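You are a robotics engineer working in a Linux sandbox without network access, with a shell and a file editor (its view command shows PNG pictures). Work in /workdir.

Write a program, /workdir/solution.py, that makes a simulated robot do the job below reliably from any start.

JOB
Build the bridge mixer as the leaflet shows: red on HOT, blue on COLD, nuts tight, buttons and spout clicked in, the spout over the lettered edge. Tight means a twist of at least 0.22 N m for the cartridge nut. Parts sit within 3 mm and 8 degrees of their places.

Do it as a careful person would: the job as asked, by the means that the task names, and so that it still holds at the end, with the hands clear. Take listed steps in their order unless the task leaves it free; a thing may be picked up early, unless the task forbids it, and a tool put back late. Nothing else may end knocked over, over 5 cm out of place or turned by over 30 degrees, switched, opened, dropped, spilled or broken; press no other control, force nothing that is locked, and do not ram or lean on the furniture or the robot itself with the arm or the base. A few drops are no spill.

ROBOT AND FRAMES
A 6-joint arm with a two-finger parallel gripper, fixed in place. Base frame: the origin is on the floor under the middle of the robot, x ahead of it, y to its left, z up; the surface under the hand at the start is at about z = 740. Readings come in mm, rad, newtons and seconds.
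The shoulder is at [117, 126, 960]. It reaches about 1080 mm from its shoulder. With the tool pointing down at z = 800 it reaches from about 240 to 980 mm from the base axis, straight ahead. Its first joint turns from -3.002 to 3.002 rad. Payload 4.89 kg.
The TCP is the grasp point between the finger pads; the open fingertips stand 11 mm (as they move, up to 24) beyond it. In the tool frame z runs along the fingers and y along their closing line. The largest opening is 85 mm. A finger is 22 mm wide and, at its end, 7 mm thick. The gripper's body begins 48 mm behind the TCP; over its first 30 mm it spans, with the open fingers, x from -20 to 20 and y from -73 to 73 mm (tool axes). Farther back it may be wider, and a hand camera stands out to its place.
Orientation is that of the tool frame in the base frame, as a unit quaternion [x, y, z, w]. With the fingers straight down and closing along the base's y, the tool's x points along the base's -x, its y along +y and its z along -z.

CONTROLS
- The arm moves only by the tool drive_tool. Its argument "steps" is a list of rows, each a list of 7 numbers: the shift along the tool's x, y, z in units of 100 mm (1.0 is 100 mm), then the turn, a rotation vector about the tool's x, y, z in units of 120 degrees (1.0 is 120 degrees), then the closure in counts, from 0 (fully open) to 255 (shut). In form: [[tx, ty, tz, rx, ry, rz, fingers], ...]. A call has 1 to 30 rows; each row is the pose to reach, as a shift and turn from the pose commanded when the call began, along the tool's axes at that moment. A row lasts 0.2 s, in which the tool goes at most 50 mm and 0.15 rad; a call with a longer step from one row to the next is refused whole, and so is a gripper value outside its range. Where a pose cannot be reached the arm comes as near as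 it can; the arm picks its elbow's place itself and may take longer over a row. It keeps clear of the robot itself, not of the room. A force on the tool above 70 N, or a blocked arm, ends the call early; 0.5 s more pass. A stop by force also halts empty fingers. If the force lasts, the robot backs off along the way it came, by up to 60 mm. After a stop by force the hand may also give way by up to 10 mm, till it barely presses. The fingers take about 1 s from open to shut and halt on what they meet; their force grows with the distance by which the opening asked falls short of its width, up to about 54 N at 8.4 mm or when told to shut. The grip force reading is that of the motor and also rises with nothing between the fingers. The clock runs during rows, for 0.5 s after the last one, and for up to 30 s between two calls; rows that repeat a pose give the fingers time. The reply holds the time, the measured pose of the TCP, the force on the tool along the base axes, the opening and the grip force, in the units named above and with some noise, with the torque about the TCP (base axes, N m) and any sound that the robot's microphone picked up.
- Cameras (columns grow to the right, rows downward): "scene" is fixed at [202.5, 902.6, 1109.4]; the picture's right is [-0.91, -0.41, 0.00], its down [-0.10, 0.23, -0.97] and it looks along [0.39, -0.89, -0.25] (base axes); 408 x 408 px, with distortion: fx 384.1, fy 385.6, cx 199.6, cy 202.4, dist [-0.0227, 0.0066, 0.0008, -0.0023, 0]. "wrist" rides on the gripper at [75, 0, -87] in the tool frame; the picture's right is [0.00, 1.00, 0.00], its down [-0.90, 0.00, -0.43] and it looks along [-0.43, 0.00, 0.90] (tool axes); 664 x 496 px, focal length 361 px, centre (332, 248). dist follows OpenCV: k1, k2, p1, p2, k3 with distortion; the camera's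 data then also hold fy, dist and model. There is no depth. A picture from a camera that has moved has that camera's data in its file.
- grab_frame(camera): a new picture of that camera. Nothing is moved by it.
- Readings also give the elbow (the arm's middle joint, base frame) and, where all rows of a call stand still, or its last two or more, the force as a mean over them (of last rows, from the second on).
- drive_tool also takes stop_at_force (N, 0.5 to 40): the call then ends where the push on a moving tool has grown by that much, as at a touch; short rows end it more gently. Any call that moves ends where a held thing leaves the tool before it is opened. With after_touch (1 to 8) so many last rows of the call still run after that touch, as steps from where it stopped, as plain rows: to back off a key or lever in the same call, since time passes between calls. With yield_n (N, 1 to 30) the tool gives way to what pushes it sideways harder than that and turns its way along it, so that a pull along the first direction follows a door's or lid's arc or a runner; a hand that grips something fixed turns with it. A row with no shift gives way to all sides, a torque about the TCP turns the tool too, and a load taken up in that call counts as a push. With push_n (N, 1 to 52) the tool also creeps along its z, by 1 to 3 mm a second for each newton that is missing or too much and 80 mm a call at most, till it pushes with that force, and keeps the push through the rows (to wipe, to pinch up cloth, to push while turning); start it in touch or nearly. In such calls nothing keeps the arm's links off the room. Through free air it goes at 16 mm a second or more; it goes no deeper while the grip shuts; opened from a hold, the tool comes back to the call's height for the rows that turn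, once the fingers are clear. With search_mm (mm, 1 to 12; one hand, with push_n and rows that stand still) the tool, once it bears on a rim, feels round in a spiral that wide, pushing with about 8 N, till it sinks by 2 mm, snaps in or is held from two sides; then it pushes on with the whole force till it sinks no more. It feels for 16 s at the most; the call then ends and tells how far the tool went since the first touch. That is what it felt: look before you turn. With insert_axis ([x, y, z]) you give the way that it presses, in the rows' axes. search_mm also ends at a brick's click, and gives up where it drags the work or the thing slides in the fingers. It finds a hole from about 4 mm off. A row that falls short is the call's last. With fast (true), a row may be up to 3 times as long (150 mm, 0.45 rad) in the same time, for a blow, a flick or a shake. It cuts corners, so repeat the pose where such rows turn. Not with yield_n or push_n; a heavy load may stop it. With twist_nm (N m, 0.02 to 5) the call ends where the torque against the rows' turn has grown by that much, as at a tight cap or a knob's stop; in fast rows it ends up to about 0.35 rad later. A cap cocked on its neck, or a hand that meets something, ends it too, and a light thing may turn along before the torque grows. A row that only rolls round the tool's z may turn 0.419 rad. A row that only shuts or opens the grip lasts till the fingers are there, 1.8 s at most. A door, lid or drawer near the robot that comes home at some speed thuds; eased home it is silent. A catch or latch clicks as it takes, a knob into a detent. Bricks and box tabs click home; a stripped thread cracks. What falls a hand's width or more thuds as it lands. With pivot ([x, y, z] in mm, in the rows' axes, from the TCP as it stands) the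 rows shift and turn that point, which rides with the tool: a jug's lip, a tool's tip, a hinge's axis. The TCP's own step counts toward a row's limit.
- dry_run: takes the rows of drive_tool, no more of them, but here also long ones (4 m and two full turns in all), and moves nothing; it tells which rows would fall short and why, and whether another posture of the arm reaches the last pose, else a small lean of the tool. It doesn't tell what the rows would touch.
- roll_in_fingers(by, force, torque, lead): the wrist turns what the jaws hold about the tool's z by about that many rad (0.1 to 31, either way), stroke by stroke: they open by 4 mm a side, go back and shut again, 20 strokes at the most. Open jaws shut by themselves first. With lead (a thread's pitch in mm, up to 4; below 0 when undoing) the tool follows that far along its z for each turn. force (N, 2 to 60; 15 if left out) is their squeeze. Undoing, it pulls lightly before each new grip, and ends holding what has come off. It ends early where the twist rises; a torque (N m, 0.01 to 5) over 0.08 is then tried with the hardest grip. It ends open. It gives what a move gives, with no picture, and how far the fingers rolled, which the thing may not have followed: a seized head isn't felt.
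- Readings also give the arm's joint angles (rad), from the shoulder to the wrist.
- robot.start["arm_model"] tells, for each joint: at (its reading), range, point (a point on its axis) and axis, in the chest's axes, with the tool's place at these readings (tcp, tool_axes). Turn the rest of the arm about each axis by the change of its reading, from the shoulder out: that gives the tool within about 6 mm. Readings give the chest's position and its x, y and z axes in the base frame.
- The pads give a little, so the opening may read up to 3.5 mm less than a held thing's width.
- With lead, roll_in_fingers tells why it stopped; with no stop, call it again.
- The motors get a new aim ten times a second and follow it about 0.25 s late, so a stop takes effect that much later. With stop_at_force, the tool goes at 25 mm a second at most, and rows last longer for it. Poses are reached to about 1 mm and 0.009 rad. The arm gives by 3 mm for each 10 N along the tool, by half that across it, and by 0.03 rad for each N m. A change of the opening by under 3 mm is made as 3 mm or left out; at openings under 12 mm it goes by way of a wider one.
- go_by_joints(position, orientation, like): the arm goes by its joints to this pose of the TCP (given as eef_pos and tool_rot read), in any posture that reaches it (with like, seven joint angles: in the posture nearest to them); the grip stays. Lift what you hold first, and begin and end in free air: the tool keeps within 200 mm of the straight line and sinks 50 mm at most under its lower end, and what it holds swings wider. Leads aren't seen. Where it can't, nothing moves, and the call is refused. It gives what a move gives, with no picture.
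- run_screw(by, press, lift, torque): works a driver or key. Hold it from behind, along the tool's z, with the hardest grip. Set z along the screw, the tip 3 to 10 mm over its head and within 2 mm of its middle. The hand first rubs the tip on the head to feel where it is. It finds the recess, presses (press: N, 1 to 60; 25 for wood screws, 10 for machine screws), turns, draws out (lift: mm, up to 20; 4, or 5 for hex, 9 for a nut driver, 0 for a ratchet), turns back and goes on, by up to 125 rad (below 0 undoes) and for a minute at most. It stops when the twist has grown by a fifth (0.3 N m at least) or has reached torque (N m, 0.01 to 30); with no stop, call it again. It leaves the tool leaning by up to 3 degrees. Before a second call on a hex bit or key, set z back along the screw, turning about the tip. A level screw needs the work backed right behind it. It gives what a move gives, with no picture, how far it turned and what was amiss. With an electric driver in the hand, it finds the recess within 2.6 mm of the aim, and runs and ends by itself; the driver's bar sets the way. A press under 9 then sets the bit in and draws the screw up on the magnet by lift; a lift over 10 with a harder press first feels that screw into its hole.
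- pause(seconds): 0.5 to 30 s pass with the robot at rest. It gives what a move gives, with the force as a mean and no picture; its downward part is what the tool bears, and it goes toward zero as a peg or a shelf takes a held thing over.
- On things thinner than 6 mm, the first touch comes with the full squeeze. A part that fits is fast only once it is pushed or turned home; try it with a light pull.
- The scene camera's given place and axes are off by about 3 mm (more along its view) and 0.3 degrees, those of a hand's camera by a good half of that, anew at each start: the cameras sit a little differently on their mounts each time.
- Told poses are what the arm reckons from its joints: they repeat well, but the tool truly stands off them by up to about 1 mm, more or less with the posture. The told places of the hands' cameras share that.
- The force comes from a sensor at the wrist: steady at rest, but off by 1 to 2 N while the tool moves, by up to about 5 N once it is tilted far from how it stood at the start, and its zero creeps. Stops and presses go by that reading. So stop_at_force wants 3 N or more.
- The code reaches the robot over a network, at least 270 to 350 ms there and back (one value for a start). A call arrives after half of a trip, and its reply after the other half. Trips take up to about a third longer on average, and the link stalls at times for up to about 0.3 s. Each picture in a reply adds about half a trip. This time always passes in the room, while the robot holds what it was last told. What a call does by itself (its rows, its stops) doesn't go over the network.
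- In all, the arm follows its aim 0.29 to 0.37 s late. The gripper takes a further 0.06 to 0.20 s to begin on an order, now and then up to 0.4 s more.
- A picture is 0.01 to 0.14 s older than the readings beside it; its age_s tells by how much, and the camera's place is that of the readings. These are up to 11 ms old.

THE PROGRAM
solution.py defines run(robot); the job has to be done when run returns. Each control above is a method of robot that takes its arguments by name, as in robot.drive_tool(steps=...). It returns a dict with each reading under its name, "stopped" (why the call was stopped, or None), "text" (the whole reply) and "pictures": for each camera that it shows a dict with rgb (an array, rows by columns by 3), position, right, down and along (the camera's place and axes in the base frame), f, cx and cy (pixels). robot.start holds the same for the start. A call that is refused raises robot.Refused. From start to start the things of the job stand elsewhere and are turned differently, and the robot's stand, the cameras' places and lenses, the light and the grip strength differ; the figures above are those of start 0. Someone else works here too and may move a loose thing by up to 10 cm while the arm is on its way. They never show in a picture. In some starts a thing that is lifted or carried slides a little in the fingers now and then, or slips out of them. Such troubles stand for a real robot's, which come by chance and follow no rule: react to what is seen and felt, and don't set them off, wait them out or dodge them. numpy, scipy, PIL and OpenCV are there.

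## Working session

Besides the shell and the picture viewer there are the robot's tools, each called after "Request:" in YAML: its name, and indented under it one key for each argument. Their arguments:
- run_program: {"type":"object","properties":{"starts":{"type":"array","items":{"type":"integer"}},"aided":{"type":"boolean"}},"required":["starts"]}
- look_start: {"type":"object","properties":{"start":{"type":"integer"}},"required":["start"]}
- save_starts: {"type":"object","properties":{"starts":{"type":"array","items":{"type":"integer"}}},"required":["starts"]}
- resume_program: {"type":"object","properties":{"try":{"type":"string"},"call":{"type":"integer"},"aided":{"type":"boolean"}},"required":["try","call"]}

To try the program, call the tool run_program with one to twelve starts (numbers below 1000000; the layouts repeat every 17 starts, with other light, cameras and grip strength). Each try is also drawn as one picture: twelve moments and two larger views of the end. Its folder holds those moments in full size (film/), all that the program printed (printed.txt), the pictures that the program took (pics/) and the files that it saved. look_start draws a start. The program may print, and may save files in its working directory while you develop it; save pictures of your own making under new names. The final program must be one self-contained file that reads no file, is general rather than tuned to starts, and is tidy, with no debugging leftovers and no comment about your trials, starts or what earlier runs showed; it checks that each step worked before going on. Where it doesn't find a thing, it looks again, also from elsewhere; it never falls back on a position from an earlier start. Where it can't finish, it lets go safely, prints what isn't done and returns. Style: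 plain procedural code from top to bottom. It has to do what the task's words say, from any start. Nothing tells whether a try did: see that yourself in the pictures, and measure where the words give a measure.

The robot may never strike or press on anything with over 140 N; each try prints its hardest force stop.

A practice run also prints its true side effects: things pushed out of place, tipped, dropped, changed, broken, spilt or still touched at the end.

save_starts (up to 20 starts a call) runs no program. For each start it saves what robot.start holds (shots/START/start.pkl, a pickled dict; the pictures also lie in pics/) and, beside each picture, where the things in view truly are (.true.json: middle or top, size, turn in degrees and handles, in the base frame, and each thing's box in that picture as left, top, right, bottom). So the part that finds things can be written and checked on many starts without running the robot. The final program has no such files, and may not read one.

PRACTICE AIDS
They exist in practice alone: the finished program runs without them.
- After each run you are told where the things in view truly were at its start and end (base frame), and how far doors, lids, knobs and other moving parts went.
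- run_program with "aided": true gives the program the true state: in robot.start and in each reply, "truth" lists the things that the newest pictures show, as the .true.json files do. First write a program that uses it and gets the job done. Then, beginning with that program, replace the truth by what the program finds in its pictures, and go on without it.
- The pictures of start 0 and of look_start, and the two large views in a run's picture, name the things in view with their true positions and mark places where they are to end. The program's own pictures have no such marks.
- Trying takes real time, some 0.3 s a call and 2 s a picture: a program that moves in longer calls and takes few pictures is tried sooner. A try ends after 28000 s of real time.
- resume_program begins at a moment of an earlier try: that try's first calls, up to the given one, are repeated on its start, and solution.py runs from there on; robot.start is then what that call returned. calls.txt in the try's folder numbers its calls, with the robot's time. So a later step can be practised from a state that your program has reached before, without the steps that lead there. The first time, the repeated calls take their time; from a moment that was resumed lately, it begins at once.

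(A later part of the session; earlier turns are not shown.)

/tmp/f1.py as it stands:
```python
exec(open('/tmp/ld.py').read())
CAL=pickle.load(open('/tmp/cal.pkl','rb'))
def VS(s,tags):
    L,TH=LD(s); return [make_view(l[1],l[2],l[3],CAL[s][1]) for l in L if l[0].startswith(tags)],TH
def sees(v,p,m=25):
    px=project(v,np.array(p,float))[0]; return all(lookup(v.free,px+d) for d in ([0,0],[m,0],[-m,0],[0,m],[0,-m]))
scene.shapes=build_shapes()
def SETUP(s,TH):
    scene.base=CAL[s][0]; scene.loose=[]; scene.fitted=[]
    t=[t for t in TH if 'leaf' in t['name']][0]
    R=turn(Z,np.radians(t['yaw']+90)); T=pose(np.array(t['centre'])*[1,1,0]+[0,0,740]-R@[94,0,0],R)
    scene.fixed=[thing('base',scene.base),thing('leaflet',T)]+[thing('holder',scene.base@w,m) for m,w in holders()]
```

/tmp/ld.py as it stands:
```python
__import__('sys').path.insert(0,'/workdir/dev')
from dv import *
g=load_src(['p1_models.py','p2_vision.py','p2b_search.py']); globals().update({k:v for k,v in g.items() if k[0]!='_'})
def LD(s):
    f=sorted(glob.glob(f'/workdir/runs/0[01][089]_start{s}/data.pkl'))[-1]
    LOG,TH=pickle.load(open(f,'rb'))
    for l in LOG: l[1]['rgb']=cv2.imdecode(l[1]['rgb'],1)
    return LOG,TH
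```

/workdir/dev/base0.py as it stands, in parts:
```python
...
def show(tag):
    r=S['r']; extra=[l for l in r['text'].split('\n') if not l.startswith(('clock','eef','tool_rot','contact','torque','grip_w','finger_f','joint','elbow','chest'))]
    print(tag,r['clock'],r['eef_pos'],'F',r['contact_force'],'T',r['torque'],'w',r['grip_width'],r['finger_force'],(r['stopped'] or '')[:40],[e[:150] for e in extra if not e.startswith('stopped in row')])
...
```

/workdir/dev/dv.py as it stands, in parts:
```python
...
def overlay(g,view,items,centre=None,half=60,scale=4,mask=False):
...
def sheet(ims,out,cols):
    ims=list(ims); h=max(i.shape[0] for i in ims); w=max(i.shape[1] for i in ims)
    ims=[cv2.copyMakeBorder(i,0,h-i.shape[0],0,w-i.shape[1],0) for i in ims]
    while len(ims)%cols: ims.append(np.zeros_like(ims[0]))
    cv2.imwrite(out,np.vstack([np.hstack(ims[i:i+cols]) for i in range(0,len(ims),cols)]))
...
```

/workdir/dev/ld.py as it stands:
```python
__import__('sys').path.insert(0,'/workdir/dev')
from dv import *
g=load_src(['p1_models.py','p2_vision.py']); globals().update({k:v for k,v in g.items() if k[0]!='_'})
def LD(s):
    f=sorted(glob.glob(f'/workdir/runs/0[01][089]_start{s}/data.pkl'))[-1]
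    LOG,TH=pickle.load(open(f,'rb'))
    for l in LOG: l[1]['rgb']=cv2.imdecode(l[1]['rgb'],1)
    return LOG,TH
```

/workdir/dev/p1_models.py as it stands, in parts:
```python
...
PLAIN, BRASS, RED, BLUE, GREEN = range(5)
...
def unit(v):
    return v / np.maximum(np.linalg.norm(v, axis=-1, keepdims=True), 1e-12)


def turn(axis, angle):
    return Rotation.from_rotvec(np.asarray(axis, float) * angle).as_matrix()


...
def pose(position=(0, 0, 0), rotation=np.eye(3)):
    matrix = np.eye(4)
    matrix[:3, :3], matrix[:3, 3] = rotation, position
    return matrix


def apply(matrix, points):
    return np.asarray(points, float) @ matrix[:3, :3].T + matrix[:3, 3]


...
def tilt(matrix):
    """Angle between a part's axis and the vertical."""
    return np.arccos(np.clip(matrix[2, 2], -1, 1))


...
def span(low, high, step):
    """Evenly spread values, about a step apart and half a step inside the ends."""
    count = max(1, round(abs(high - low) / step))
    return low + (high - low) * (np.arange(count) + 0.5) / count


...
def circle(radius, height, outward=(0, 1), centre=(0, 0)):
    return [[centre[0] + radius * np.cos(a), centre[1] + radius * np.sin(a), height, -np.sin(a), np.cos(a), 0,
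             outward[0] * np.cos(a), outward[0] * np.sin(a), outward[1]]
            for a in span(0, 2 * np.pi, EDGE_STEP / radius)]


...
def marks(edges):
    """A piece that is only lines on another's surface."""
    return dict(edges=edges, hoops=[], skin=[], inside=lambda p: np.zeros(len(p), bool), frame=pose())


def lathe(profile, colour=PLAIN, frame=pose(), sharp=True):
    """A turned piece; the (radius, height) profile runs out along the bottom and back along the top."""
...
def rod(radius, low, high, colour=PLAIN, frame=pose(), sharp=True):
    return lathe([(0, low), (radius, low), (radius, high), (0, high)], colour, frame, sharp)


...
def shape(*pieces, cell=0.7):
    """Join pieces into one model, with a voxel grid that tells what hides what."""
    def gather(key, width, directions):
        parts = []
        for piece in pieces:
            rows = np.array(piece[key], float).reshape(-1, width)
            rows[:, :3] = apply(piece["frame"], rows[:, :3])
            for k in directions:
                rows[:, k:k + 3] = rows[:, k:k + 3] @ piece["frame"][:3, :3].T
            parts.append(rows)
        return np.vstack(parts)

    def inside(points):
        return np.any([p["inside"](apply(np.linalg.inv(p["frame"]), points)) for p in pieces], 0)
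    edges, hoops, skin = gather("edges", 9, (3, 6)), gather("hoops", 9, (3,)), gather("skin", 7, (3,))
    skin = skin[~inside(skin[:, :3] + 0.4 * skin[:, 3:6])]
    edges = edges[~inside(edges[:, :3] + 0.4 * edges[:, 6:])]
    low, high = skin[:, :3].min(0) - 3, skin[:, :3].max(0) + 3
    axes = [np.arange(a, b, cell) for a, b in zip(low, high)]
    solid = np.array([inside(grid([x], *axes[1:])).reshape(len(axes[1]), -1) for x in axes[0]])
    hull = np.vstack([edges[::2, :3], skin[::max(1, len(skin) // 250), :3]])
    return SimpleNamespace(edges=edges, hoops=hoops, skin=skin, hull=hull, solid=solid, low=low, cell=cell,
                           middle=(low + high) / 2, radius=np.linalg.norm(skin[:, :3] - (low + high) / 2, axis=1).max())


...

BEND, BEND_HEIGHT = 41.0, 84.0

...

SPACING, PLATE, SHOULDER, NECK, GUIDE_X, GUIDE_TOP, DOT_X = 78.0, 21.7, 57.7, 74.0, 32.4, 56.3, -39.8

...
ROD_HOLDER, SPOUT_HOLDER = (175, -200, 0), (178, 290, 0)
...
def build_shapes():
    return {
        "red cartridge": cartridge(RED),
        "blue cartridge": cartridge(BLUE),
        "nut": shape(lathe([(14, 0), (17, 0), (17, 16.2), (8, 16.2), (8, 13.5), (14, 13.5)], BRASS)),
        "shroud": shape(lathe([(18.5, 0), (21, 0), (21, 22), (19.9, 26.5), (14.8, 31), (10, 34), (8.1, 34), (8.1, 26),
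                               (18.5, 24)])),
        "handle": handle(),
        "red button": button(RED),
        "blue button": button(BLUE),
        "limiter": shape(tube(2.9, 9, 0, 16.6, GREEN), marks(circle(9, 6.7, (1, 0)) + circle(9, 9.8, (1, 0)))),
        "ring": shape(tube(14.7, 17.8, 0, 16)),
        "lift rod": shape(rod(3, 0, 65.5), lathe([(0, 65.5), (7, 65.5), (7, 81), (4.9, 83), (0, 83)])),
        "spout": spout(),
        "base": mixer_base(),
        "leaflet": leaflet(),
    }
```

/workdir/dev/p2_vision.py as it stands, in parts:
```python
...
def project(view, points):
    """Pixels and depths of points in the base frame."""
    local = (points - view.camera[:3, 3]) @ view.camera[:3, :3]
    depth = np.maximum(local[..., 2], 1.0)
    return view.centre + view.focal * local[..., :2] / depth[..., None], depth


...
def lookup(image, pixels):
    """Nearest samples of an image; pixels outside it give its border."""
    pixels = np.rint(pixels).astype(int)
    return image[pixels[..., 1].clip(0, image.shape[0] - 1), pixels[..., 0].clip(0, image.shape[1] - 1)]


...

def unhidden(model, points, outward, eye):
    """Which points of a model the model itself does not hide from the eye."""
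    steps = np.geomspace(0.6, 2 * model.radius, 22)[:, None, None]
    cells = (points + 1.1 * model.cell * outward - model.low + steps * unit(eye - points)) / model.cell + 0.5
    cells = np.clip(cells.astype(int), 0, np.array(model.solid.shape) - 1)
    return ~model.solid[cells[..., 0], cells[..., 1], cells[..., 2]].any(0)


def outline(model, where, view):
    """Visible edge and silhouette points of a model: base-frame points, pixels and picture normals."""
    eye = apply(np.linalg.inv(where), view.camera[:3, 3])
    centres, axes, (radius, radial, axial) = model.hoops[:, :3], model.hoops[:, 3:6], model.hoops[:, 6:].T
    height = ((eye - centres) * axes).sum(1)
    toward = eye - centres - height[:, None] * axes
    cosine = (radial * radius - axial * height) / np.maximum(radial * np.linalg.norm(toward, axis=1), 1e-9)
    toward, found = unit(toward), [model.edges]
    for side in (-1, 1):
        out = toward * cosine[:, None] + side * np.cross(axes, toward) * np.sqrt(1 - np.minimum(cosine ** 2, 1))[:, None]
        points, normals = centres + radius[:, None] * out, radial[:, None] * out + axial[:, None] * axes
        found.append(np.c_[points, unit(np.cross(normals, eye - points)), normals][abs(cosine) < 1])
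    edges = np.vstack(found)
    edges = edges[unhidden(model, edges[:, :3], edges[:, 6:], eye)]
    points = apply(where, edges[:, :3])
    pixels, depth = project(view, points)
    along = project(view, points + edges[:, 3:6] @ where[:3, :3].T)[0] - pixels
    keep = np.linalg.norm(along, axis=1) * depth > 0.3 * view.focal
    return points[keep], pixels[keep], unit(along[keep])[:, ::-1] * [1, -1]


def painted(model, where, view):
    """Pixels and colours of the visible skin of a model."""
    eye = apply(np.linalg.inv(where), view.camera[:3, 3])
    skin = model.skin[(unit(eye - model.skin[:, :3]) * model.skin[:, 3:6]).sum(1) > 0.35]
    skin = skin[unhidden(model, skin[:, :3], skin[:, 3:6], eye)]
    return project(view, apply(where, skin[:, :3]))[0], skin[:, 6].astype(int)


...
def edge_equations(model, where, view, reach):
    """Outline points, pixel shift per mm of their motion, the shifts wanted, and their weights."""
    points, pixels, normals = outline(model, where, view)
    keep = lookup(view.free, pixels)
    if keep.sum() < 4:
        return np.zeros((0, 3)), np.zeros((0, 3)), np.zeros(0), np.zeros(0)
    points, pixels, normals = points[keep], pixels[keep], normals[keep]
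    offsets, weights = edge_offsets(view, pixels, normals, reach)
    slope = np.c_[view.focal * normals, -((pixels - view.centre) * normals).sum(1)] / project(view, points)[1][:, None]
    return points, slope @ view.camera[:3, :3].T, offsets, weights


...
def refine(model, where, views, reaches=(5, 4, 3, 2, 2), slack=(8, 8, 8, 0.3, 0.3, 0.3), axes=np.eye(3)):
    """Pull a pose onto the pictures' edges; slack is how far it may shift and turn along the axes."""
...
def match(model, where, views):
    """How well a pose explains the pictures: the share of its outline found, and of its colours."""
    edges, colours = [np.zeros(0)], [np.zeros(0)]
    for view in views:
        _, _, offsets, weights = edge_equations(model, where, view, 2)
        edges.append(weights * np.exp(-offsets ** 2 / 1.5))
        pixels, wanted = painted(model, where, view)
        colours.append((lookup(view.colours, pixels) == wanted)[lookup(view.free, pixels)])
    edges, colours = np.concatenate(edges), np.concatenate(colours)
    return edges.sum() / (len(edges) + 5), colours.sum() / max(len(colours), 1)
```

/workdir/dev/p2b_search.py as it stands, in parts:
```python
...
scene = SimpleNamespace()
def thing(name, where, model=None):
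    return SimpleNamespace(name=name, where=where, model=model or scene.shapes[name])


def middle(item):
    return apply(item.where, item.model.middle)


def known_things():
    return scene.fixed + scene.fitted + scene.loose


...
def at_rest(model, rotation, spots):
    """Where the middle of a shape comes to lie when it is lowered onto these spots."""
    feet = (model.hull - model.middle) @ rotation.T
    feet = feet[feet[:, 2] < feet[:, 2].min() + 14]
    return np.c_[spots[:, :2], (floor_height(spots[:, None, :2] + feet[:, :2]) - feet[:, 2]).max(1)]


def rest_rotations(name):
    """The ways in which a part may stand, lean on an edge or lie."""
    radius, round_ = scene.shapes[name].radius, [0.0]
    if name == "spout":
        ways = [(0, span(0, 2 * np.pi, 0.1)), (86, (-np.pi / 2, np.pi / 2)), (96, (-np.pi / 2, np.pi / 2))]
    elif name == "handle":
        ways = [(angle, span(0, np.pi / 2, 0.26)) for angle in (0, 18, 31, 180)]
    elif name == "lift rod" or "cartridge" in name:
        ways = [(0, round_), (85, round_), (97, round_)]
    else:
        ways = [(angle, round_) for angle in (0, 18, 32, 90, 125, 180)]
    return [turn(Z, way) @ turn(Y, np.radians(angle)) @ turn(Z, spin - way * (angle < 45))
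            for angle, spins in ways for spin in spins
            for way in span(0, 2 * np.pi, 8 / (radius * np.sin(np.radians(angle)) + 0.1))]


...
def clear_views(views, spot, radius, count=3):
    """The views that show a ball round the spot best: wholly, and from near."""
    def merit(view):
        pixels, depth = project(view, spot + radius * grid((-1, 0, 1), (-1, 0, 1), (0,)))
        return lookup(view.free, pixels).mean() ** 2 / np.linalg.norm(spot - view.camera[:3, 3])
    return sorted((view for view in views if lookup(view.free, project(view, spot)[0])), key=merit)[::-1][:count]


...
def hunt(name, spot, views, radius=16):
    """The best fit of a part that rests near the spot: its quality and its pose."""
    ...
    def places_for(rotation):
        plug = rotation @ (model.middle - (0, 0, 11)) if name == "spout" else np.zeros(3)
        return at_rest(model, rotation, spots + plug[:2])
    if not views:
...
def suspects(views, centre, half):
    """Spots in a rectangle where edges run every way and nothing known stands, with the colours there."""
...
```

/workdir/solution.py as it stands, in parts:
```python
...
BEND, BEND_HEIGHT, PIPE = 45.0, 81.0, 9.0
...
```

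View /tmp/a.png

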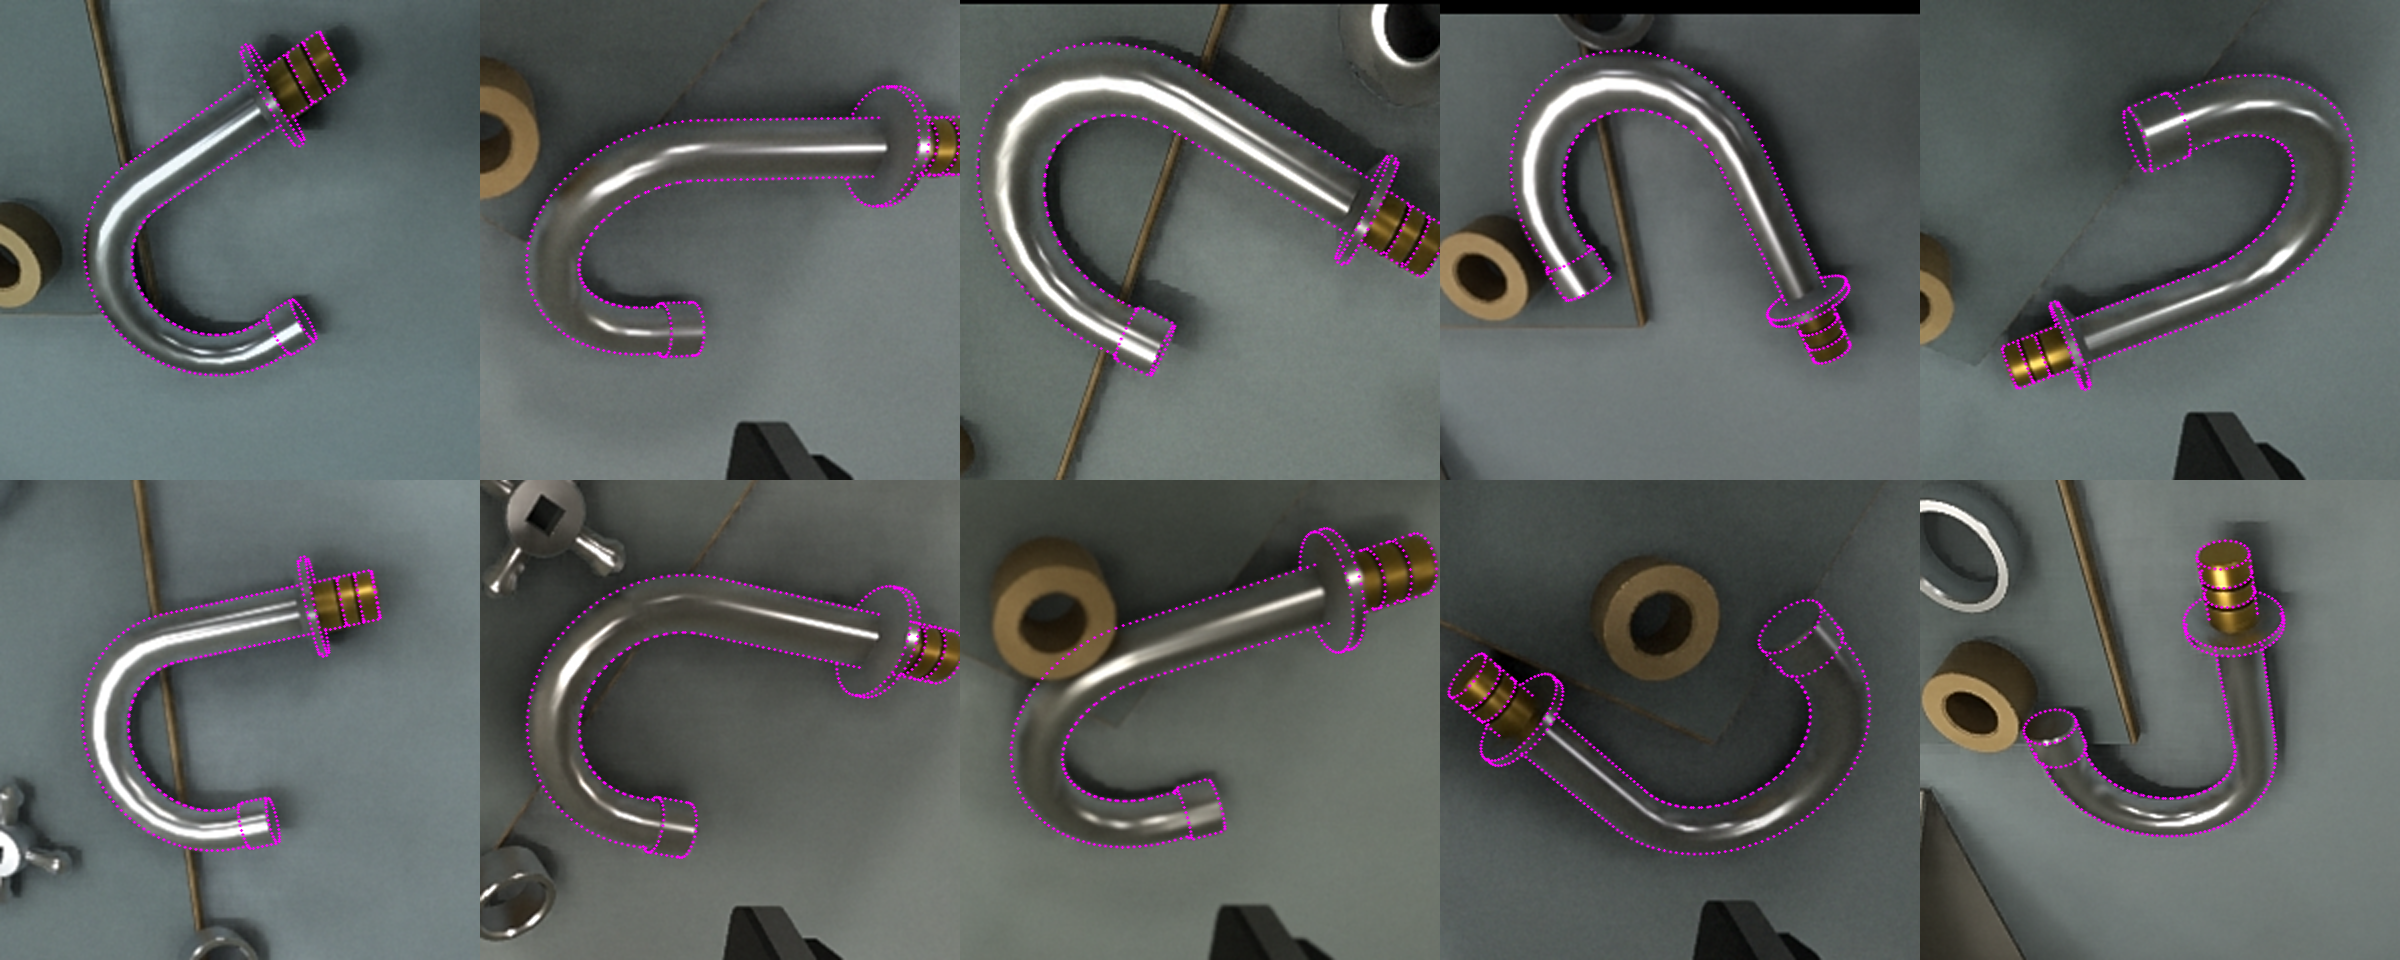

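```bash
cd /workdir; python3 - <<'E'
s=open('dev/p1_models.py').read()
i=s.index('BEND, BEND_HEIGHT'); j=s.index('SPACING, PLATE')
s=s[:i]+'''BEND, BEND_HEIGHT, PIPE, COLLAR = 40.0, 83.2, 8.85, 23.5


def spout():
    bend = [rod(PIPE, 0, 4.6, sharp=False, frame=pose((-BEND, 0, BEND_HEIGHT), turn(Y, -a)) @ pose((BEND, 0, -2.3)))
            for a in span(0, np.pi, np.pi / 32)]
    mouth = pose((-2 * BEND, 0, 0))
    return shape(rod(8.8, 0, COLLAR, BRASS), marks(circle(8.8, 6.6, (1, 0)) + circle(8.8, 13.6, (1, 0))),
                 rod(18, COLLAR, COLLAR + 3), rod(PIPE, COLLAR + 3, BEND_HEIGHT, sharp=False), *bend,
                 rod(PIPE, 76.5, BEND_HEIGHT, frame=mouth, sharp=False), rod(10.4, 64, 76.5, frame=mouth), cell=1.0)


'''+s[j:]
open('dev/p1_models.py','w').write(s)
E
cat >> dev/p2b_search.py <<'E'


STOCK = (("red cartridge", RED, 1), ("blue cartridge", BLUE, 1), ("red button", RED, 1), ("blue button", BLUE, 1),
         ("limiter", GREEN, 1), ("nut", BRASS, 2), ("spout", BRASS, 1), ("lift rod", PLAIN, 1), ("handle", PLAIN, 2),
         ("shroud", PLAIN, 2), ("ring", PLAIN, 1))
GOOD_FIT = 0.36


def missing(name):
    count = next(count for kind, _, count in STOCK if kind == name)
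    return count - sum(item.name == name for item in scene.loose + scene.fitted)


def gap(item, others):
    """The least distance between the skin of a thing and that of the others."""
    near = [apply(other.where, other.model.skin[:, :3]) for other in others
            if np.linalg.norm(middle(other) - middle(item)) < other.model.radius + item.model.radius + 60]
    return cKDTree(np.vstack(near)).query(apply(item.where, item.model.hull))[0].min() if near else 60


def overlaps(item, others):
    """Whether a thing would take up room that the others fill."""
    points = apply(item.where, item.model.skin[:, :3] - item.model.skin[:, 3:6])
    return any(filled(other.model, apply(np.linalg.inv(other.where), points)).mean() > 0.06
               or np.linalg.norm(middle(other) - middle(item)) < 14 for other in others)


def take_stock(views, centre, half):
    """Find the parts that are not accounted for, within a rectangle that the views show."""
    spots, counted = [], -1
    for name, colour, _ in STOCK:
        if not missing(name):
            continue
        if counted != len(scene.loose) and (colour in (BRASS, PLAIN) or counted < 0):
            spots, counted = suspects(views, centre, half), len(scene.loose)
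        holder = {"spout": [SPOUT_HOLDER], "lift rod": [ROD_HOLDER]}.get(name, [])
        fits = [hunt(name, apply(scene.base, spot), views, 8) for spot in holder]
        if not any(fit[0] > 0.45 for fit in fits):
            fits += [hunt(name, spot, views) for spot in [spot for kind, spot, _ in spots if kind == colour][:10]]
        if DEBUG: print('   ',name,np.sort([f[0] for f in fits])[::-1].round(2))
        for merit, where in sorted(fits, key=lambda fit: -fit[0]):
            if merit > GOOD_FIT and missing(name) and not overlaps(thing(name, where), scene.loose + scene.fitted):
                scene.loose.append(thing(name, where))
DEBUG=0
E
python3 - <<'E'
s=open('/workdir/dev/p2_vision.py').read()
s=s.replace('''    cells = (points + 1.1 * model.cell * outward - model.low + steps * unit(eye - points)) / model.cell + 0.5
    cells = np.clip(cells.astype(int), 0, np.array(model.solid.shape) - 1)
    return ~model.solid[cells[..., 0], cells[..., 1], cells[..., 2]].any(0)
''','''    return ~filled(model, points + 1.1 * model.cell * outward + steps * unit(eye - points)).any(0)
''').replace('''def unhidden(''','''def filled(model, points):
    """Which of these points, in a model's own frame, lie inside it."""
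    cells = np.clip(((points - model.low) / model.cell + 0.5).astype(int), 0, np.array(model.solid.shape) - 1)
    return model.solid[cells[..., 0], cells[..., 1], cells[..., 2]]


def unhidden(''')
open('/workdir/dev/p2_vision.py','w').write(s)
s=open('/workdir/dev/p1_models.py').read()
s=s.replace("low, high = skin[:, :3].min(0) - 3, skin[:, :3].max(0) + 3","low, high = skin[:, :3].min(0) - 3 * cell, skin[:, :3].max(0) + 3 * cell")
open('/workdir/dev/p1_models.py','w').write(s)
E
cat > /tmp/sv.py <<'E'
exec(open('/tmp/f1.py').read())
NM={'cartridge nut':'nut','tap shroud':'shroud','cross handle':'handle','flow limiter':'limiter','spout ring':'ring','swan-neck spout':'spout'}
g['DEBUG']=int(sys.argv[1])
for s in map(int,sys.argv[2:]):
    vs,TH=VS(s,('survey',)); SETUP(s,TH); t0=time.time()
    take_stock(vs,apply(scene.base,(40,10,0)),(300,530))
    out=[]
    for t in TH:
        if t['name'].startswith('mixer'): continue
        n=NM.get(t['name'],t['name']); c=[x for x in scene.loose if x.name==n]
        if not c: out.append('MISS '+n); continue
        x=min(c,key=lambda x:np.linalg.norm(middle(x)-t['centre'])); d=np.linalg.norm(middle(x)-t['centre']); a=np.degrees(tilt(x.where))
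        if d>2.6 or abs(a-t['tilt'])>5: out.append('%s d%.1f tilt %d/%d'%(n,d,a,t['tilt']))
    print(s,round(time.time()-t0),out,flush=True)
E
export OMP_NUM_THREADS=1 OPENBLAS_NUM_THREADS=1; python3 /tmp/sv.py 1 0 1 > /tmp/o1 & python3 /tmp/sv.py 1 9 15 > /tmp/o2; wait; cat /tmp/o1 /tmp/o2
```

```text
    red cartridge [0.26 0.11]
    blue cartridge [0.66 0.16 0.1 ]
    red button [0.81 0.47]
    blue button [0.83 0.2  0.12]
    limiter [0.68]
    nut [0.79 0.79 0.22 0.22 0.21 0.21 0.18]
    spout [0.62 0.26 0.22 0.17 0.16 0.15]
    lift rod [0.5  0.39 0.36 0.29 0.27 0.24 0.24 0.2  0.18 0.18 0.16]
    handle [0.57 0.51 0.26 0.25 0.24 0.23 0.22 0.21 0.19 0.15]
    shroud [0.56 0.54 0.43 0.4  0.38 0.35 0.33 0.28 0.27 0.25]
    ring [0.7  0.39 0.35 0.34 0.33 0.29 0.28 0.25 0.24 0.24]
0 37 ['MISS red cartridge', 'handle d0.6 tilt 179/0', 'ring d0.6 tilt 178/0', 'lift rod d593.7 tilt 90/0']
    red cartridge [0.6  0.13]
    blue cartridge [0.6  0.12]
    red button [0.75 0.27]
    blue button [0.8  0.21]
    limiter [0.61]
    nut [0.73 0.71]
    spout [0.58]
    lift rod [0.52 0.48 0.37 0.35 0.34 0.34 0.31 0.27 0.26 0.19 0.14]
    handle [0.45 0.44 0.24 0.21 0.2  0.2  0.19 0.17 0.16 0.13]
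    shroud [0.5  0.48 0.48 0.46 0.36 0.31 0.29 0.26 0.25 0.21]
    ring [0.58 0.52 0.46 0.37 0.35 0.35 0.33 0.32 0.25 0.24]
1 24 ['lift rod d314.8 tilt 99/0']
    red cartridge [0.48 0.13]
    blue cartridge [0.56 0.11]
    red button [0.69 0.23]
    blue button [0.77 0.22]
    limiter [0.58]
    nut [0.7  0.65 0.21]
    spout [0.55 0.32]
    lift rod [0.35 0.35 0.34 0.33 0.33 0.3  0.29 0.26 0.24 0.21 0.14]
    handle [0.41 0.39 0.24 0.21 0.2  0.2  0.19 0.19 0.17 0.14]
    shroud [0.42 0.41 0.38 0.36 0.35 0.33 0.29 0.26 0.2  0.18]
    ring [0.47 0.45 0.38 0.34 0.31 0.28 0.24 0.23 0.23 0.23]
9 26 ['handle d1.7 tilt 6/0', 'handle d0.4 tilt 178/0', 'ring d2.4 tilt 171/0', 'MISS lift rod']
    red cartridge [0.57 0.11]
    blue cartridge [0.57 0.15]
    red button [0.67 0.23]
    blue button [0.76 0.19]
    limiter [0.58]
    nut [0.7  0.65 0.31]
    spout [0.55 0.24]
    lift rod [0.48 0.36 0.31 0.3  0.29 0.25 0.25 0.22 0.22 0.19 0.15]
    handle [0.47 0.42 0.33 0.24 0.21 0.19 0.19 0.19 0.18 0.18]
    shroud [0.44 0.43 0.43 0.41 0.4  0.39 0.37 0.25 0.23 0.21]
    ring [0.48 0.44 0.36 0.36 0.32 0.3  0.27 0.27 0.21 0.18]
15 27 ['shroud d219.1 tilt 80/0', 'limiter d2.3 tilt 8/0', 'ring d5.9 tilt 18/0', 'lift rod d302.7 tilt 80/0', 'red button d1.1 tilt 30/0']
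```

```bash
cd /workdir; export OMP_NUM_THREADS=1 OPENBLAS_NUM_THREADS=1; python3 - <<'E'
exec(open('/tmp/f1.py').read())
ims=[]
for s in (0,9,15):
    vs,TH=VS(s,('survey',)); SETUP(s,TH)
    m=scene.shapes['lift rod']; T=scene.base@pose(ROD_HOLDER); cv=clear_views(vs,T[:3,3],m.radius)
    T2=refine(m,T,cv); print(match(m,T,cv),match(m,T2,cv),T2[:3,3]-T[:3,3],np.degrees(tilt(T2)))
    ims+=[overlay(g,v,[(m,T2)],half=60,scale=3,mask=True) for v in cv]
vs,TH=VS(0,('survey',)); SETUP(0,TH)
t=[t for t in TH if t['name']=='red cartridge'][0]; print(t)
print([(c,p.round(),round(l,2)) for c,p,l in suspects(vs,np.array(t['centre']),(70,70))])
m=scene.shapes['red cartridge']
q,T=hunt('red cartridge',np.array(t['centre']),vs); print(q)
ims+=[overlay(g,v,[(m,T)],half=60,scale=3,mask=True) for v in clear_views(vs,np.array(t['centre']),m.radius)]
sheet(ims,'/tmp/a.png',6)
E
```

```text
(np.float64(0.3322617367415404), np.float64(0.8476190476190476)) (np.float64(0.36312094713569054), np.float64(0.8640776699029126)) [ 0.11709826 -0.40939754  3.42151407] 0.3560087624761678
(np.float64(0.28443106418038977), np.float64(0.847457627118644)) (np.float64(0.34158245704307416), np.float64(0.8217054263565892)) [-0.71777633 -0.02537311  2.75641149] 1.0993199098962707
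(np.float64(0.3099789354770705), np.float64(0.8461538461538461)) (np.float64(0.35074952853726304), np.float64(0.8359375)) [-1.40635742 -0.14856117  3.72720577] 1.3626432890834868
{'name': 'red cartridge', 'centre': [442.0, -368.0, 753.0], 'size': [25.0, 25.0, 70.0], 'yaw': -77.0, 'tilt': 84, 'foot_top_z': [735.0, 771.0]}
[(2, array([ 460., -366.,  752.]), np.float64(0.47)), (0, array([ 480., -360.,  752.]), np.float64(0.38)), (0, array([ 410., -376.,  752.]), np.float64(0.27)), (1, array([ 424., -370.,  752.]), np.float64(0.25)), (0, array([ 390., -436.,  752.]), np.float64(0.07)), (0, array([ 394., -310.,  752.]), np.float64(0.06)), (0, array([ 504., -436.,  752.]), np.float64(0.06))]
0.5241289901833504
```

View /tmp/a.png

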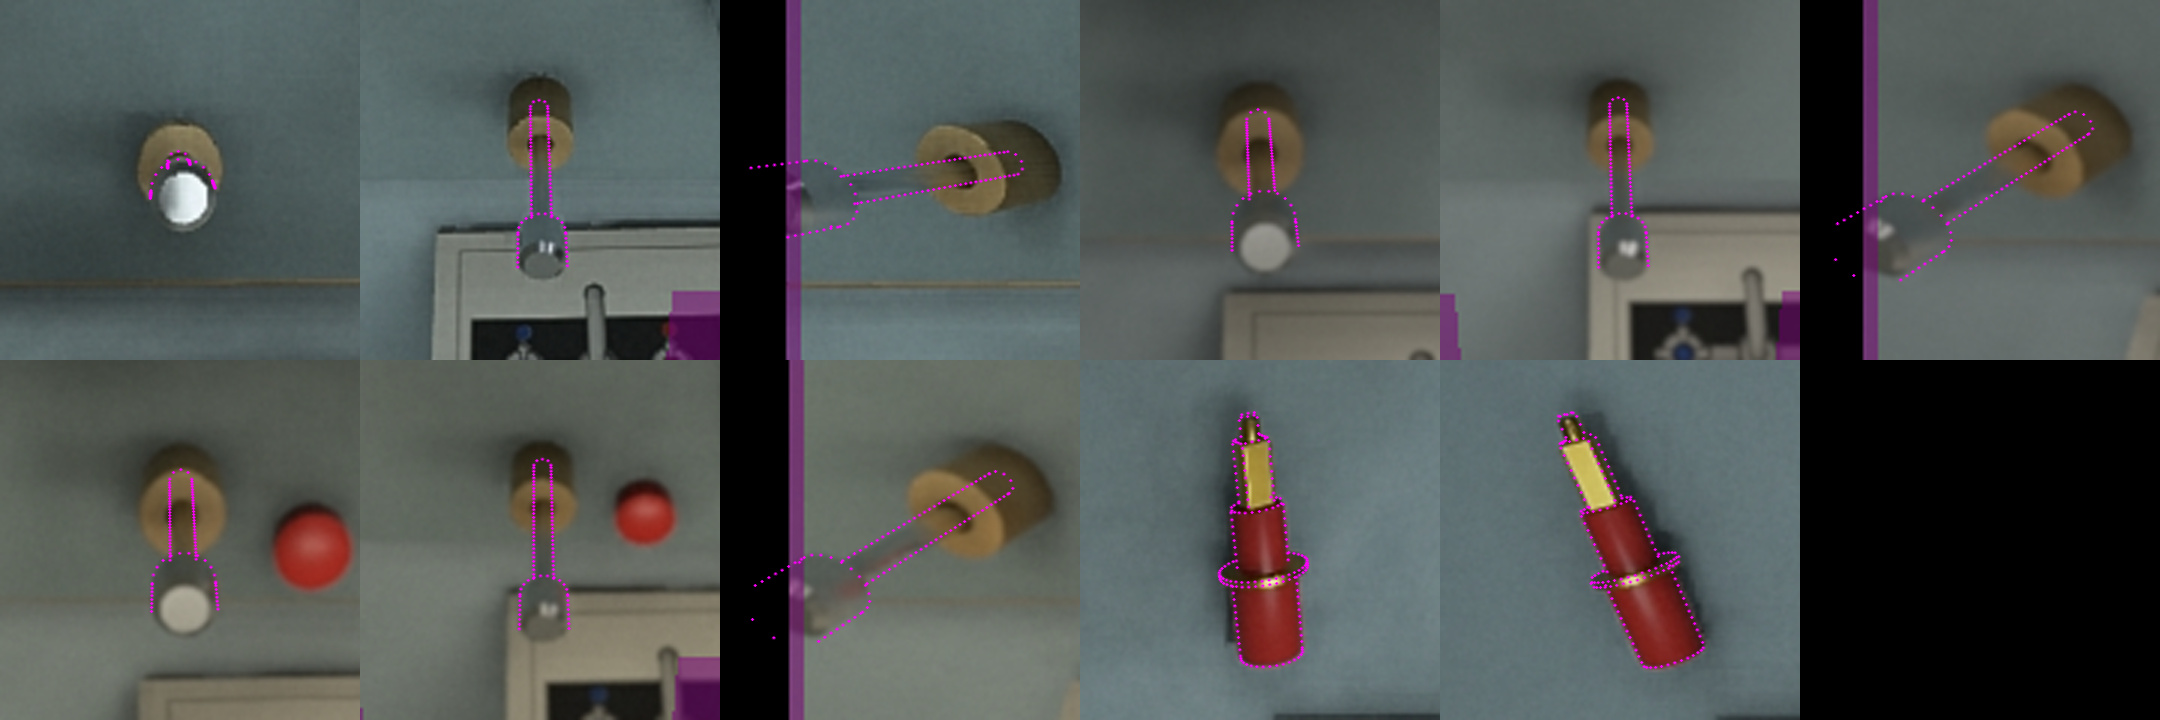

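```bash
cd /workdir; export OMP_NUM_THREADS=1 OPENBLAS_NUM_THREADS=1; python3 - <<'E'
s=open('/workdir/dev/p2_vision.py').read()
s=s.replace('''def outline(''','''def in_sight(model, where, view, points):
    """Which base-frame points of a model show in a view, past the hand and the other known things."""
    eye, centre = view.camera[:3, 3], apply(where, model.middle)
    shown = lookup(view.free, project(view, points)[0])
    rays = points + np.arange(2, 130, 2.5)[:, None, None] * unit(eye - points)
    for item in known_things():
        offset = middle(item) - centre
        nearest = unit(eye - centre) * np.clip(offset @ unit(eye - centre), 0, 130)
        itself = item.model is model and np.linalg.norm(offset) < 20
        if item.name != "leaflet" and not itself and np.linalg.norm(offset - nearest) < item.model.radius + model.radius:
            shown &= ~filled(item.model, apply(np.linalg.inv(item.where), rays)).any(0)
    return shown


def outline(''')
s=s.replace('''    keep = lookup(view.free, pixels)
    if keep.sum() < 4:''','''    keep = in_sight(model, where, view, points)
    if keep.sum() < 4:''')
s=s.replace('''    """Pixels and colours of the visible skin of a model."""''','''    """The colours that a view shows on the visible skin of a model, and those that it should show."""''')
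s=s.replace('''    return project(view, apply(where, skin[:, :3]))[0], skin[:, 6].astype(int)
''','''    points = apply(where, skin[:, :3])
    keep = in_sight(model, where, view, points)
    return lookup(view.colours, project(view, points[keep])[0]), skin[keep, 6].astype(int)
''')
s=s.replace('''        pixels, wanted = painted(model, where, view)
        colours.append((lookup(view.colours, pixels) == wanted)[lookup(view.free, pixels)])
''','''        colours.append(np.equal(*painted(model, where, view)))
''')
open('/workdir/dev/p2_vision.py','w').write(s)
s=open('/workdir/dev/p2b_search.py').read()
s=s.replace('''        plug = rotation @ (model.middle - (0, 0, 11)) if name == "spout" else np.zeros(3)
        return at_rest(model, rotation, spots + plug[:2])''','''        return at_rest(model, rotation, spots + (rotation @ (model.middle - model.mark))[:2])''')
s=s.replace("for angle in (0, 18, 31, 180)]","for angle in (0, 18, 31)]").replace("(0, 18, 32, 90, 125, 180)]","(0, 18, 32, 90, 180)[:4 if name in ('ring', 'limiter') else 5]]")
open('/workdir/dev/p2b_search.py','w').write(s)
s=open('/workdir/dev/p1_models.py').read()
s=s.replace('''    return SimpleNamespace(edges=edges, hoops=hoops, skin=skin, hull=hull, solid=solid, low=low, cell=cell,
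''','''    mark = skin[skin[:, 6] == skin[:, 6].max(), :3].mean(0)
    return SimpleNamespace(edges=edges, hoops=hoops, skin=skin, hull=hull, mark=mark, solid=solid, low=low, cell=cell,
''')
s=s.replace('''lathe([(0, 65.5), (7, 65.5), (7, 81), (4.9, 83), (0, 83)])),''','''lathe([(0, 65.5), (7, 65.5), (7, 81), (4.9, 83), (0, 83)]),
                          marks(circle(4.9, 83))),''')
open('/workdir/dev/p1_models.py','w').write(s)
E
python3 - <<'E'
exec(open('/tmp/f1.py').read())
ims=[];G=[]
def b(r,k0,kr,k1,tr): return shape(rod(r, 0, k0), lathe([(0, k0), (kr, k0), (kr, k1), (tr, 83), (0, 83)]),marks(circle(tr, 83)))
par=dict(r=3,k0=65.5,kr=7,k1=81,tr=5.2)
for s in (0,3,10,14,2,6):
    vs,TH=VS(s,('survey','close lift')); SETUP(s,TH)
    m=b(**par); T=scene.base@pose(ROD_HOLDER); cv=clear_views(vs,T[:3,3]+[0,0,60],m.radius,4)
    T2=refine(m,T,cv,slack=(5,5,.1,.1,.1,.1)); print(np.round(match(m,T2,cv),2),(T2[:3,3]-T[:3,3]).round(1),np.degrees(tilt(T2)).round(1))
    ims+=[overlay(g,v,[(m,T2)],centre=project(v,apply(T2,(0,0,65.)))[0],half=40,scale=5) for v in cv[:3]]
sheet(ims[:12],'/tmp/a.png',6)
E
```

```text
[0.5  0.91] [-0.3  0.2  0. ] 0.1
[0.49 0.95] [-0.1  0.3  0. ] 0.1
[0.44 0.95] [ 0.6  0.2 -0. ] 0.6
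[0.46 0.91] [ 0.4 -0.6 -0. ] 0.7
[0.47 0.95] [ 0.3 -0.2  0. ] 0.3
[0.48 0.94] [-0.1 -0.  -0. ] 0.1
```

View /tmp/a.png

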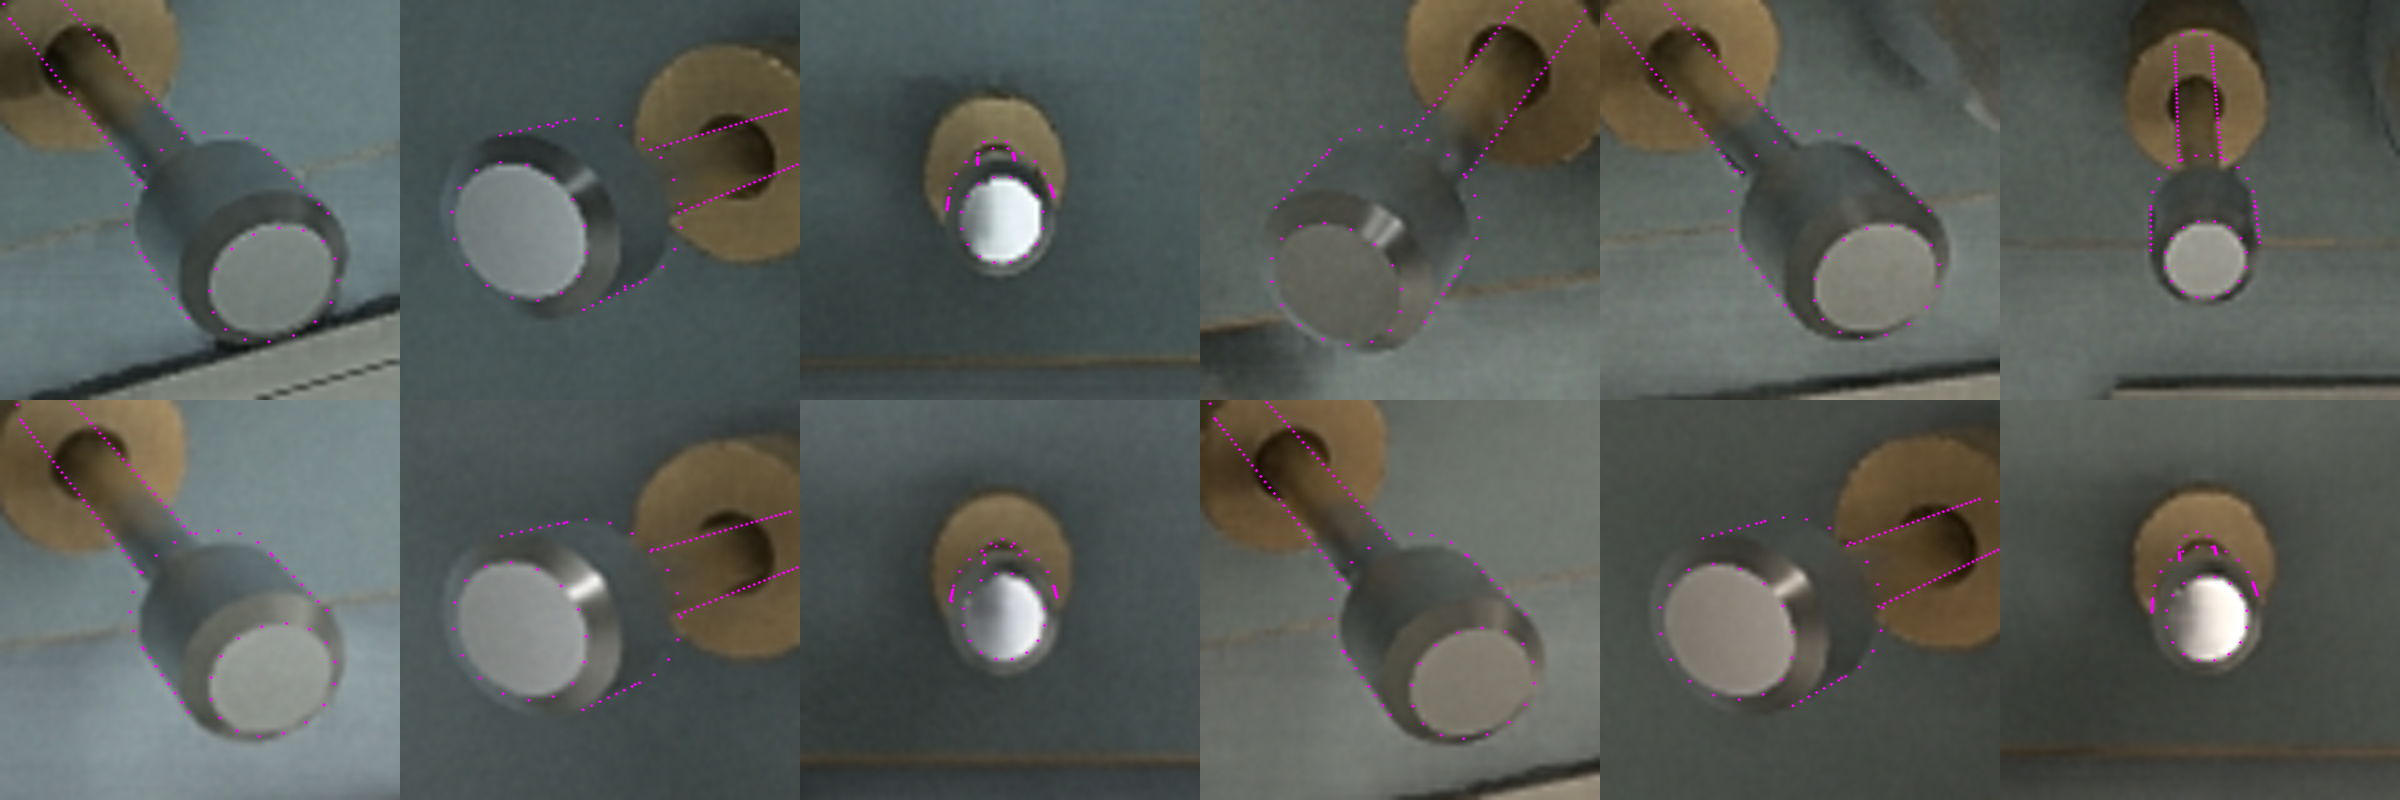

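```bash
cd /workdir; export OMP_NUM_THREADS=1 OPENBLAS_NUM_THREADS=1; python3 - <<'E'
s=open('/workdir/dev/p1_models.py').read()
s=s.replace('''lathe([(0, 65.5), (7, 65.5), (7, 81), (4.9, 83), (0, 83)]),
                          marks(circle(4.9, 83))),''','''lathe([(0, 65), (4.9, 65), (6.9, 67), (6.9, 81), (4.9, 83), (0, 83)]),
                          marks(circle(6.9, 67, (1, 0)) + circle(6.9, 81, (1, 0)) + circle(4.9, 83))),''')
open('/workdir/dev/p1_models.py','w').write(s)
E
cat > /tmp/ds.py <<'E'
exec(open('/tmp/f1.py').read())
NM={'cartridge nut':'nut','tap shroud':'shroud','cross handle':'handle','flow limiter':'limiter','spout ring':'ring','swan-neck spout':'spout'}
for s in map(int,sys.argv[1:]):
    vs,TH=VS(s,('survey',)); SETUP(s,TH); t0=time.time()
    g['STOCK']=STOCK[:7]
    take_stock(vs,apply(scene.base,(40,10,0)),(300,530))
    r=hunt('lift rod',apply(scene.base,ROD_HOLDER),vs,6); scene.loose.append(thing('lift rod',r[1]))
    sp=[x for x in suspects(vs,apply(scene.base,(40,10,0)),(300,530)) if x[0]==PLAIN]
    rec=[]
    for _,p,l in sp[:12]:
        t=min([t for t in TH if not t['name'].startswith('mixer')],key=lambda t:np.linalg.norm((t['centre']-p)[:2])); d=np.linalg.norm((t['centre']-p)[:2])
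        rec.append((p,l,NM.get(t['name'],t['name']),d,t,{n:hunt(n,p,vs) for n in ('handle','shroud','ring')}))
    pickle.dump((rec,[(x.name,x.where) for x in scene.loose]),open(f'/tmp/ds{s}.pkl','wb'))
    print(s,len(scene.loose),'rod %.2f'%r[0],len(sp),' | '.join('%.2f %s%d '%(l,n[:2],d)+'/'.join('%02d'%(100*h[k][0]) for k in h) for p,l,n,d,t,h in rec[:8]),flush=True)
E
python3 /tmp/ds.py 0 1 2 3 4 5 6 7 8 > /tmp/o1 & python3 /tmp/ds.py 9 10 11 12 13 14 15 16 > /tmp/o2; wait; cat /tmp/o1 /tmp/o2
```

```text
0 9 rod 0.51 121 0.59 sh6 25/53/36 | 0.58 ha1 50/23/21 | 0.55 ha2 56/20/26 | 0.49 sh7 21/55/31 | 0.38 ri9 21/34/71 | 0.29 re57 19/37/41 | 0.28 sh80 19/38/45 | 0.19 li29 15/35/32
1 9 rod 0.38 129 0.52 ha3 45/25/23 | 0.52 ha6 43/24/25 | 0.51 sh3 24/49/30 | 0.46 sh4 20/47/25 | 0.41 ri11 19/35/57 | 0.25 sh93 16/38/28 | 0.24 re66 15/36/30 | 0.17 ha65 12/25/25
2 9 rod 0.43 127 0.57 ha1 42/34/22 | 0.54 ha3 50/20/20 | 0.51 sh10 22/66/29 | 0.49 sh6 23/47/27 | 0.37 ri11 23/33/68 | 0.27 re121 17/38/33 | 0.20 re23 25/46/26 | 0.19 ha86 11/29/31
3 9 rod 0.50 138 0.57 sh7 24/58/35 | 0.52 ha3 54/21/23 | 0.51 ha3 54/21/22 | 0.49 sh6 21/50/28 | 0.37 ri9 18/36/65 | 0.27 sh79 16/41/48 | 0.21 re25 18/22/27 | 0.20 sp20 19/25/29
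4 9 rod 0.43 126 0.58 ha7 47/23/25 | 0.56 ha3 50/31/25 | 0.51 sh6 20/50/31 | 0.47 ri5 22/43/56 | 0.46 sh8 23/46/28 | 0.29 sh76 15/47/45 | 0.28 nu137 15/39/41 | 0.17 sp41 18/25/26
5 9 rod 0.46 122 0.61 ha7 47/24/29 | 0.59 ha2 45/28/27 | 0.54 sh8 21/49/29 | 0.52 sh8 22/51/27 | 0.38 ri11 20/38/67 | 0.27 sh75 17/24/29 | 0.27 re53 16/39/43 | 0.22 sp72 18/17/26
6 9 rod 0.46 126 0.60 sh8 22/63/35 | 0.56 ha6 45/24/26 | 0.56 ha5 52/31/25 | 0.47 sh7 20/45/24 | 0.35 ri7 20/35/63 | 0.27 re74 16/40/32 | 0.20 nu30 23/28/24 | 0.19 sp17 18/27/22
7 9 rod 0.46 144 0.56 ha1 46/21/26 | 0.56 ha4 41/22/23 | 0.55 sh8 20/53/26 | 0.49 sh8 21/44/27 | 0.37 ri5 22/32/56 | 0.28 sh69 14/19/32 | 0.22 sp72 21/21/27 | 0.17 re24 20/26/26
8 9 rod 0.53 110 0.62 sh8 25/58/33 | 0.60 ha0 55/23/22 | 0.59 ha2 59/24/22 | 0.50 sh7 21/51/25 | 0.39 ri9 15/33/72 | 0.27 nu104 19/39/35 | 0.24 sp22 25/23/29 | 0.20 re26 22/47/44
9 9 rod 0.46 80 0.63 ha4 39/19/30 | 0.59 ha3 41/20/23 | 0.57 sh9 24/41/31 | 0.51 sh8 18/40/23 | 0.47 sh27 20/35/28 | 0.44 ri8 21/38/51 | 0.26 re20 19/36/37 | 0.18 sp81 22/24/21
10 9 rod 0.41 132 0.57 ha2 51/21/21 | 0.54 ha4 52/20/20 | 0.54 sh6 20/55/27 | 0.52 ri10 23/34/58 | 0.52 ri9 23/31/56 | 0.45 sh10 21/47/30 | 0.29 nu40 21/32/25 | 0.28 sh64 20/27/30
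11 9 rod 0.47 100 0.65 sh7 21/49/33 | 0.65 ha5 44/20/33 | 0.56 ri13 21/29/48 | 0.55 ha16 43/21/23 | 0.51 sh9 21/40/27 | 0.49 ri73 20/26/23 | 0.23 sp40 25/21/43 | 0.22 sp43 13/19/17
12 9 rod 0.40 131 0.54 sh5 23/55/30 | 0.53 ha1 43/20/21 | 0.47 ha5 43/17/21 | 0.42 sh8 17/44/23 | 0.33 ri7 16/27/51 | 0.23 re117 16/38/31 | 0.17 sp70 26/15/23 | 0.16 re23 21/32/31
13 9 rod 0.41 132 0.56 ha2 43/19/24 | 0.55 ha9 42/25/22 | 0.54 sh7 20/51/26 | 0.47 sh7 19/37/27 | 0.35 ri10 21/36/58 | 0.23 sp83 16/26/26 | 0.21 ha67 19/25/26 | 0.18 re24 20/23/23
14 9 rod 0.44 132 0.64 ha7 48/22/21 | 0.58 ha5 52/24/26 | 0.57 sh3 24/55/31 | 0.53 ri7 24/31/52 | 0.51 sh3 19/52/28 | 0.30 sh63 15/41/47 | 0.28 nu56 14/40/35 | 0.22 re25 24/26/26
15 9 rod 0.46 125 0.60 ha0 42/19/21 | 0.58 sh7 20/43/29 | 0.58 ha3 46/21/23 | 0.50 sh7 20/39/27 | 0.46 ri15 19/39/47 | 0.27 re26 19/35/32 | 0.23 sp23 35/30/28 | 0.16 nu33 16/25/23
16 9 rod 0.52 116 0.61 ha7 54/29/32 | 0.60 ha6 54/23/33 | 0.58 sh10 22/59/33 | 0.51 sh5 21/50/30 | 0.45 ri7 20/38/62 | 0.19 nu30 18/31/26 | 0.18 sp16 23/24/31 | 0.18 bl25 19/21/18
```

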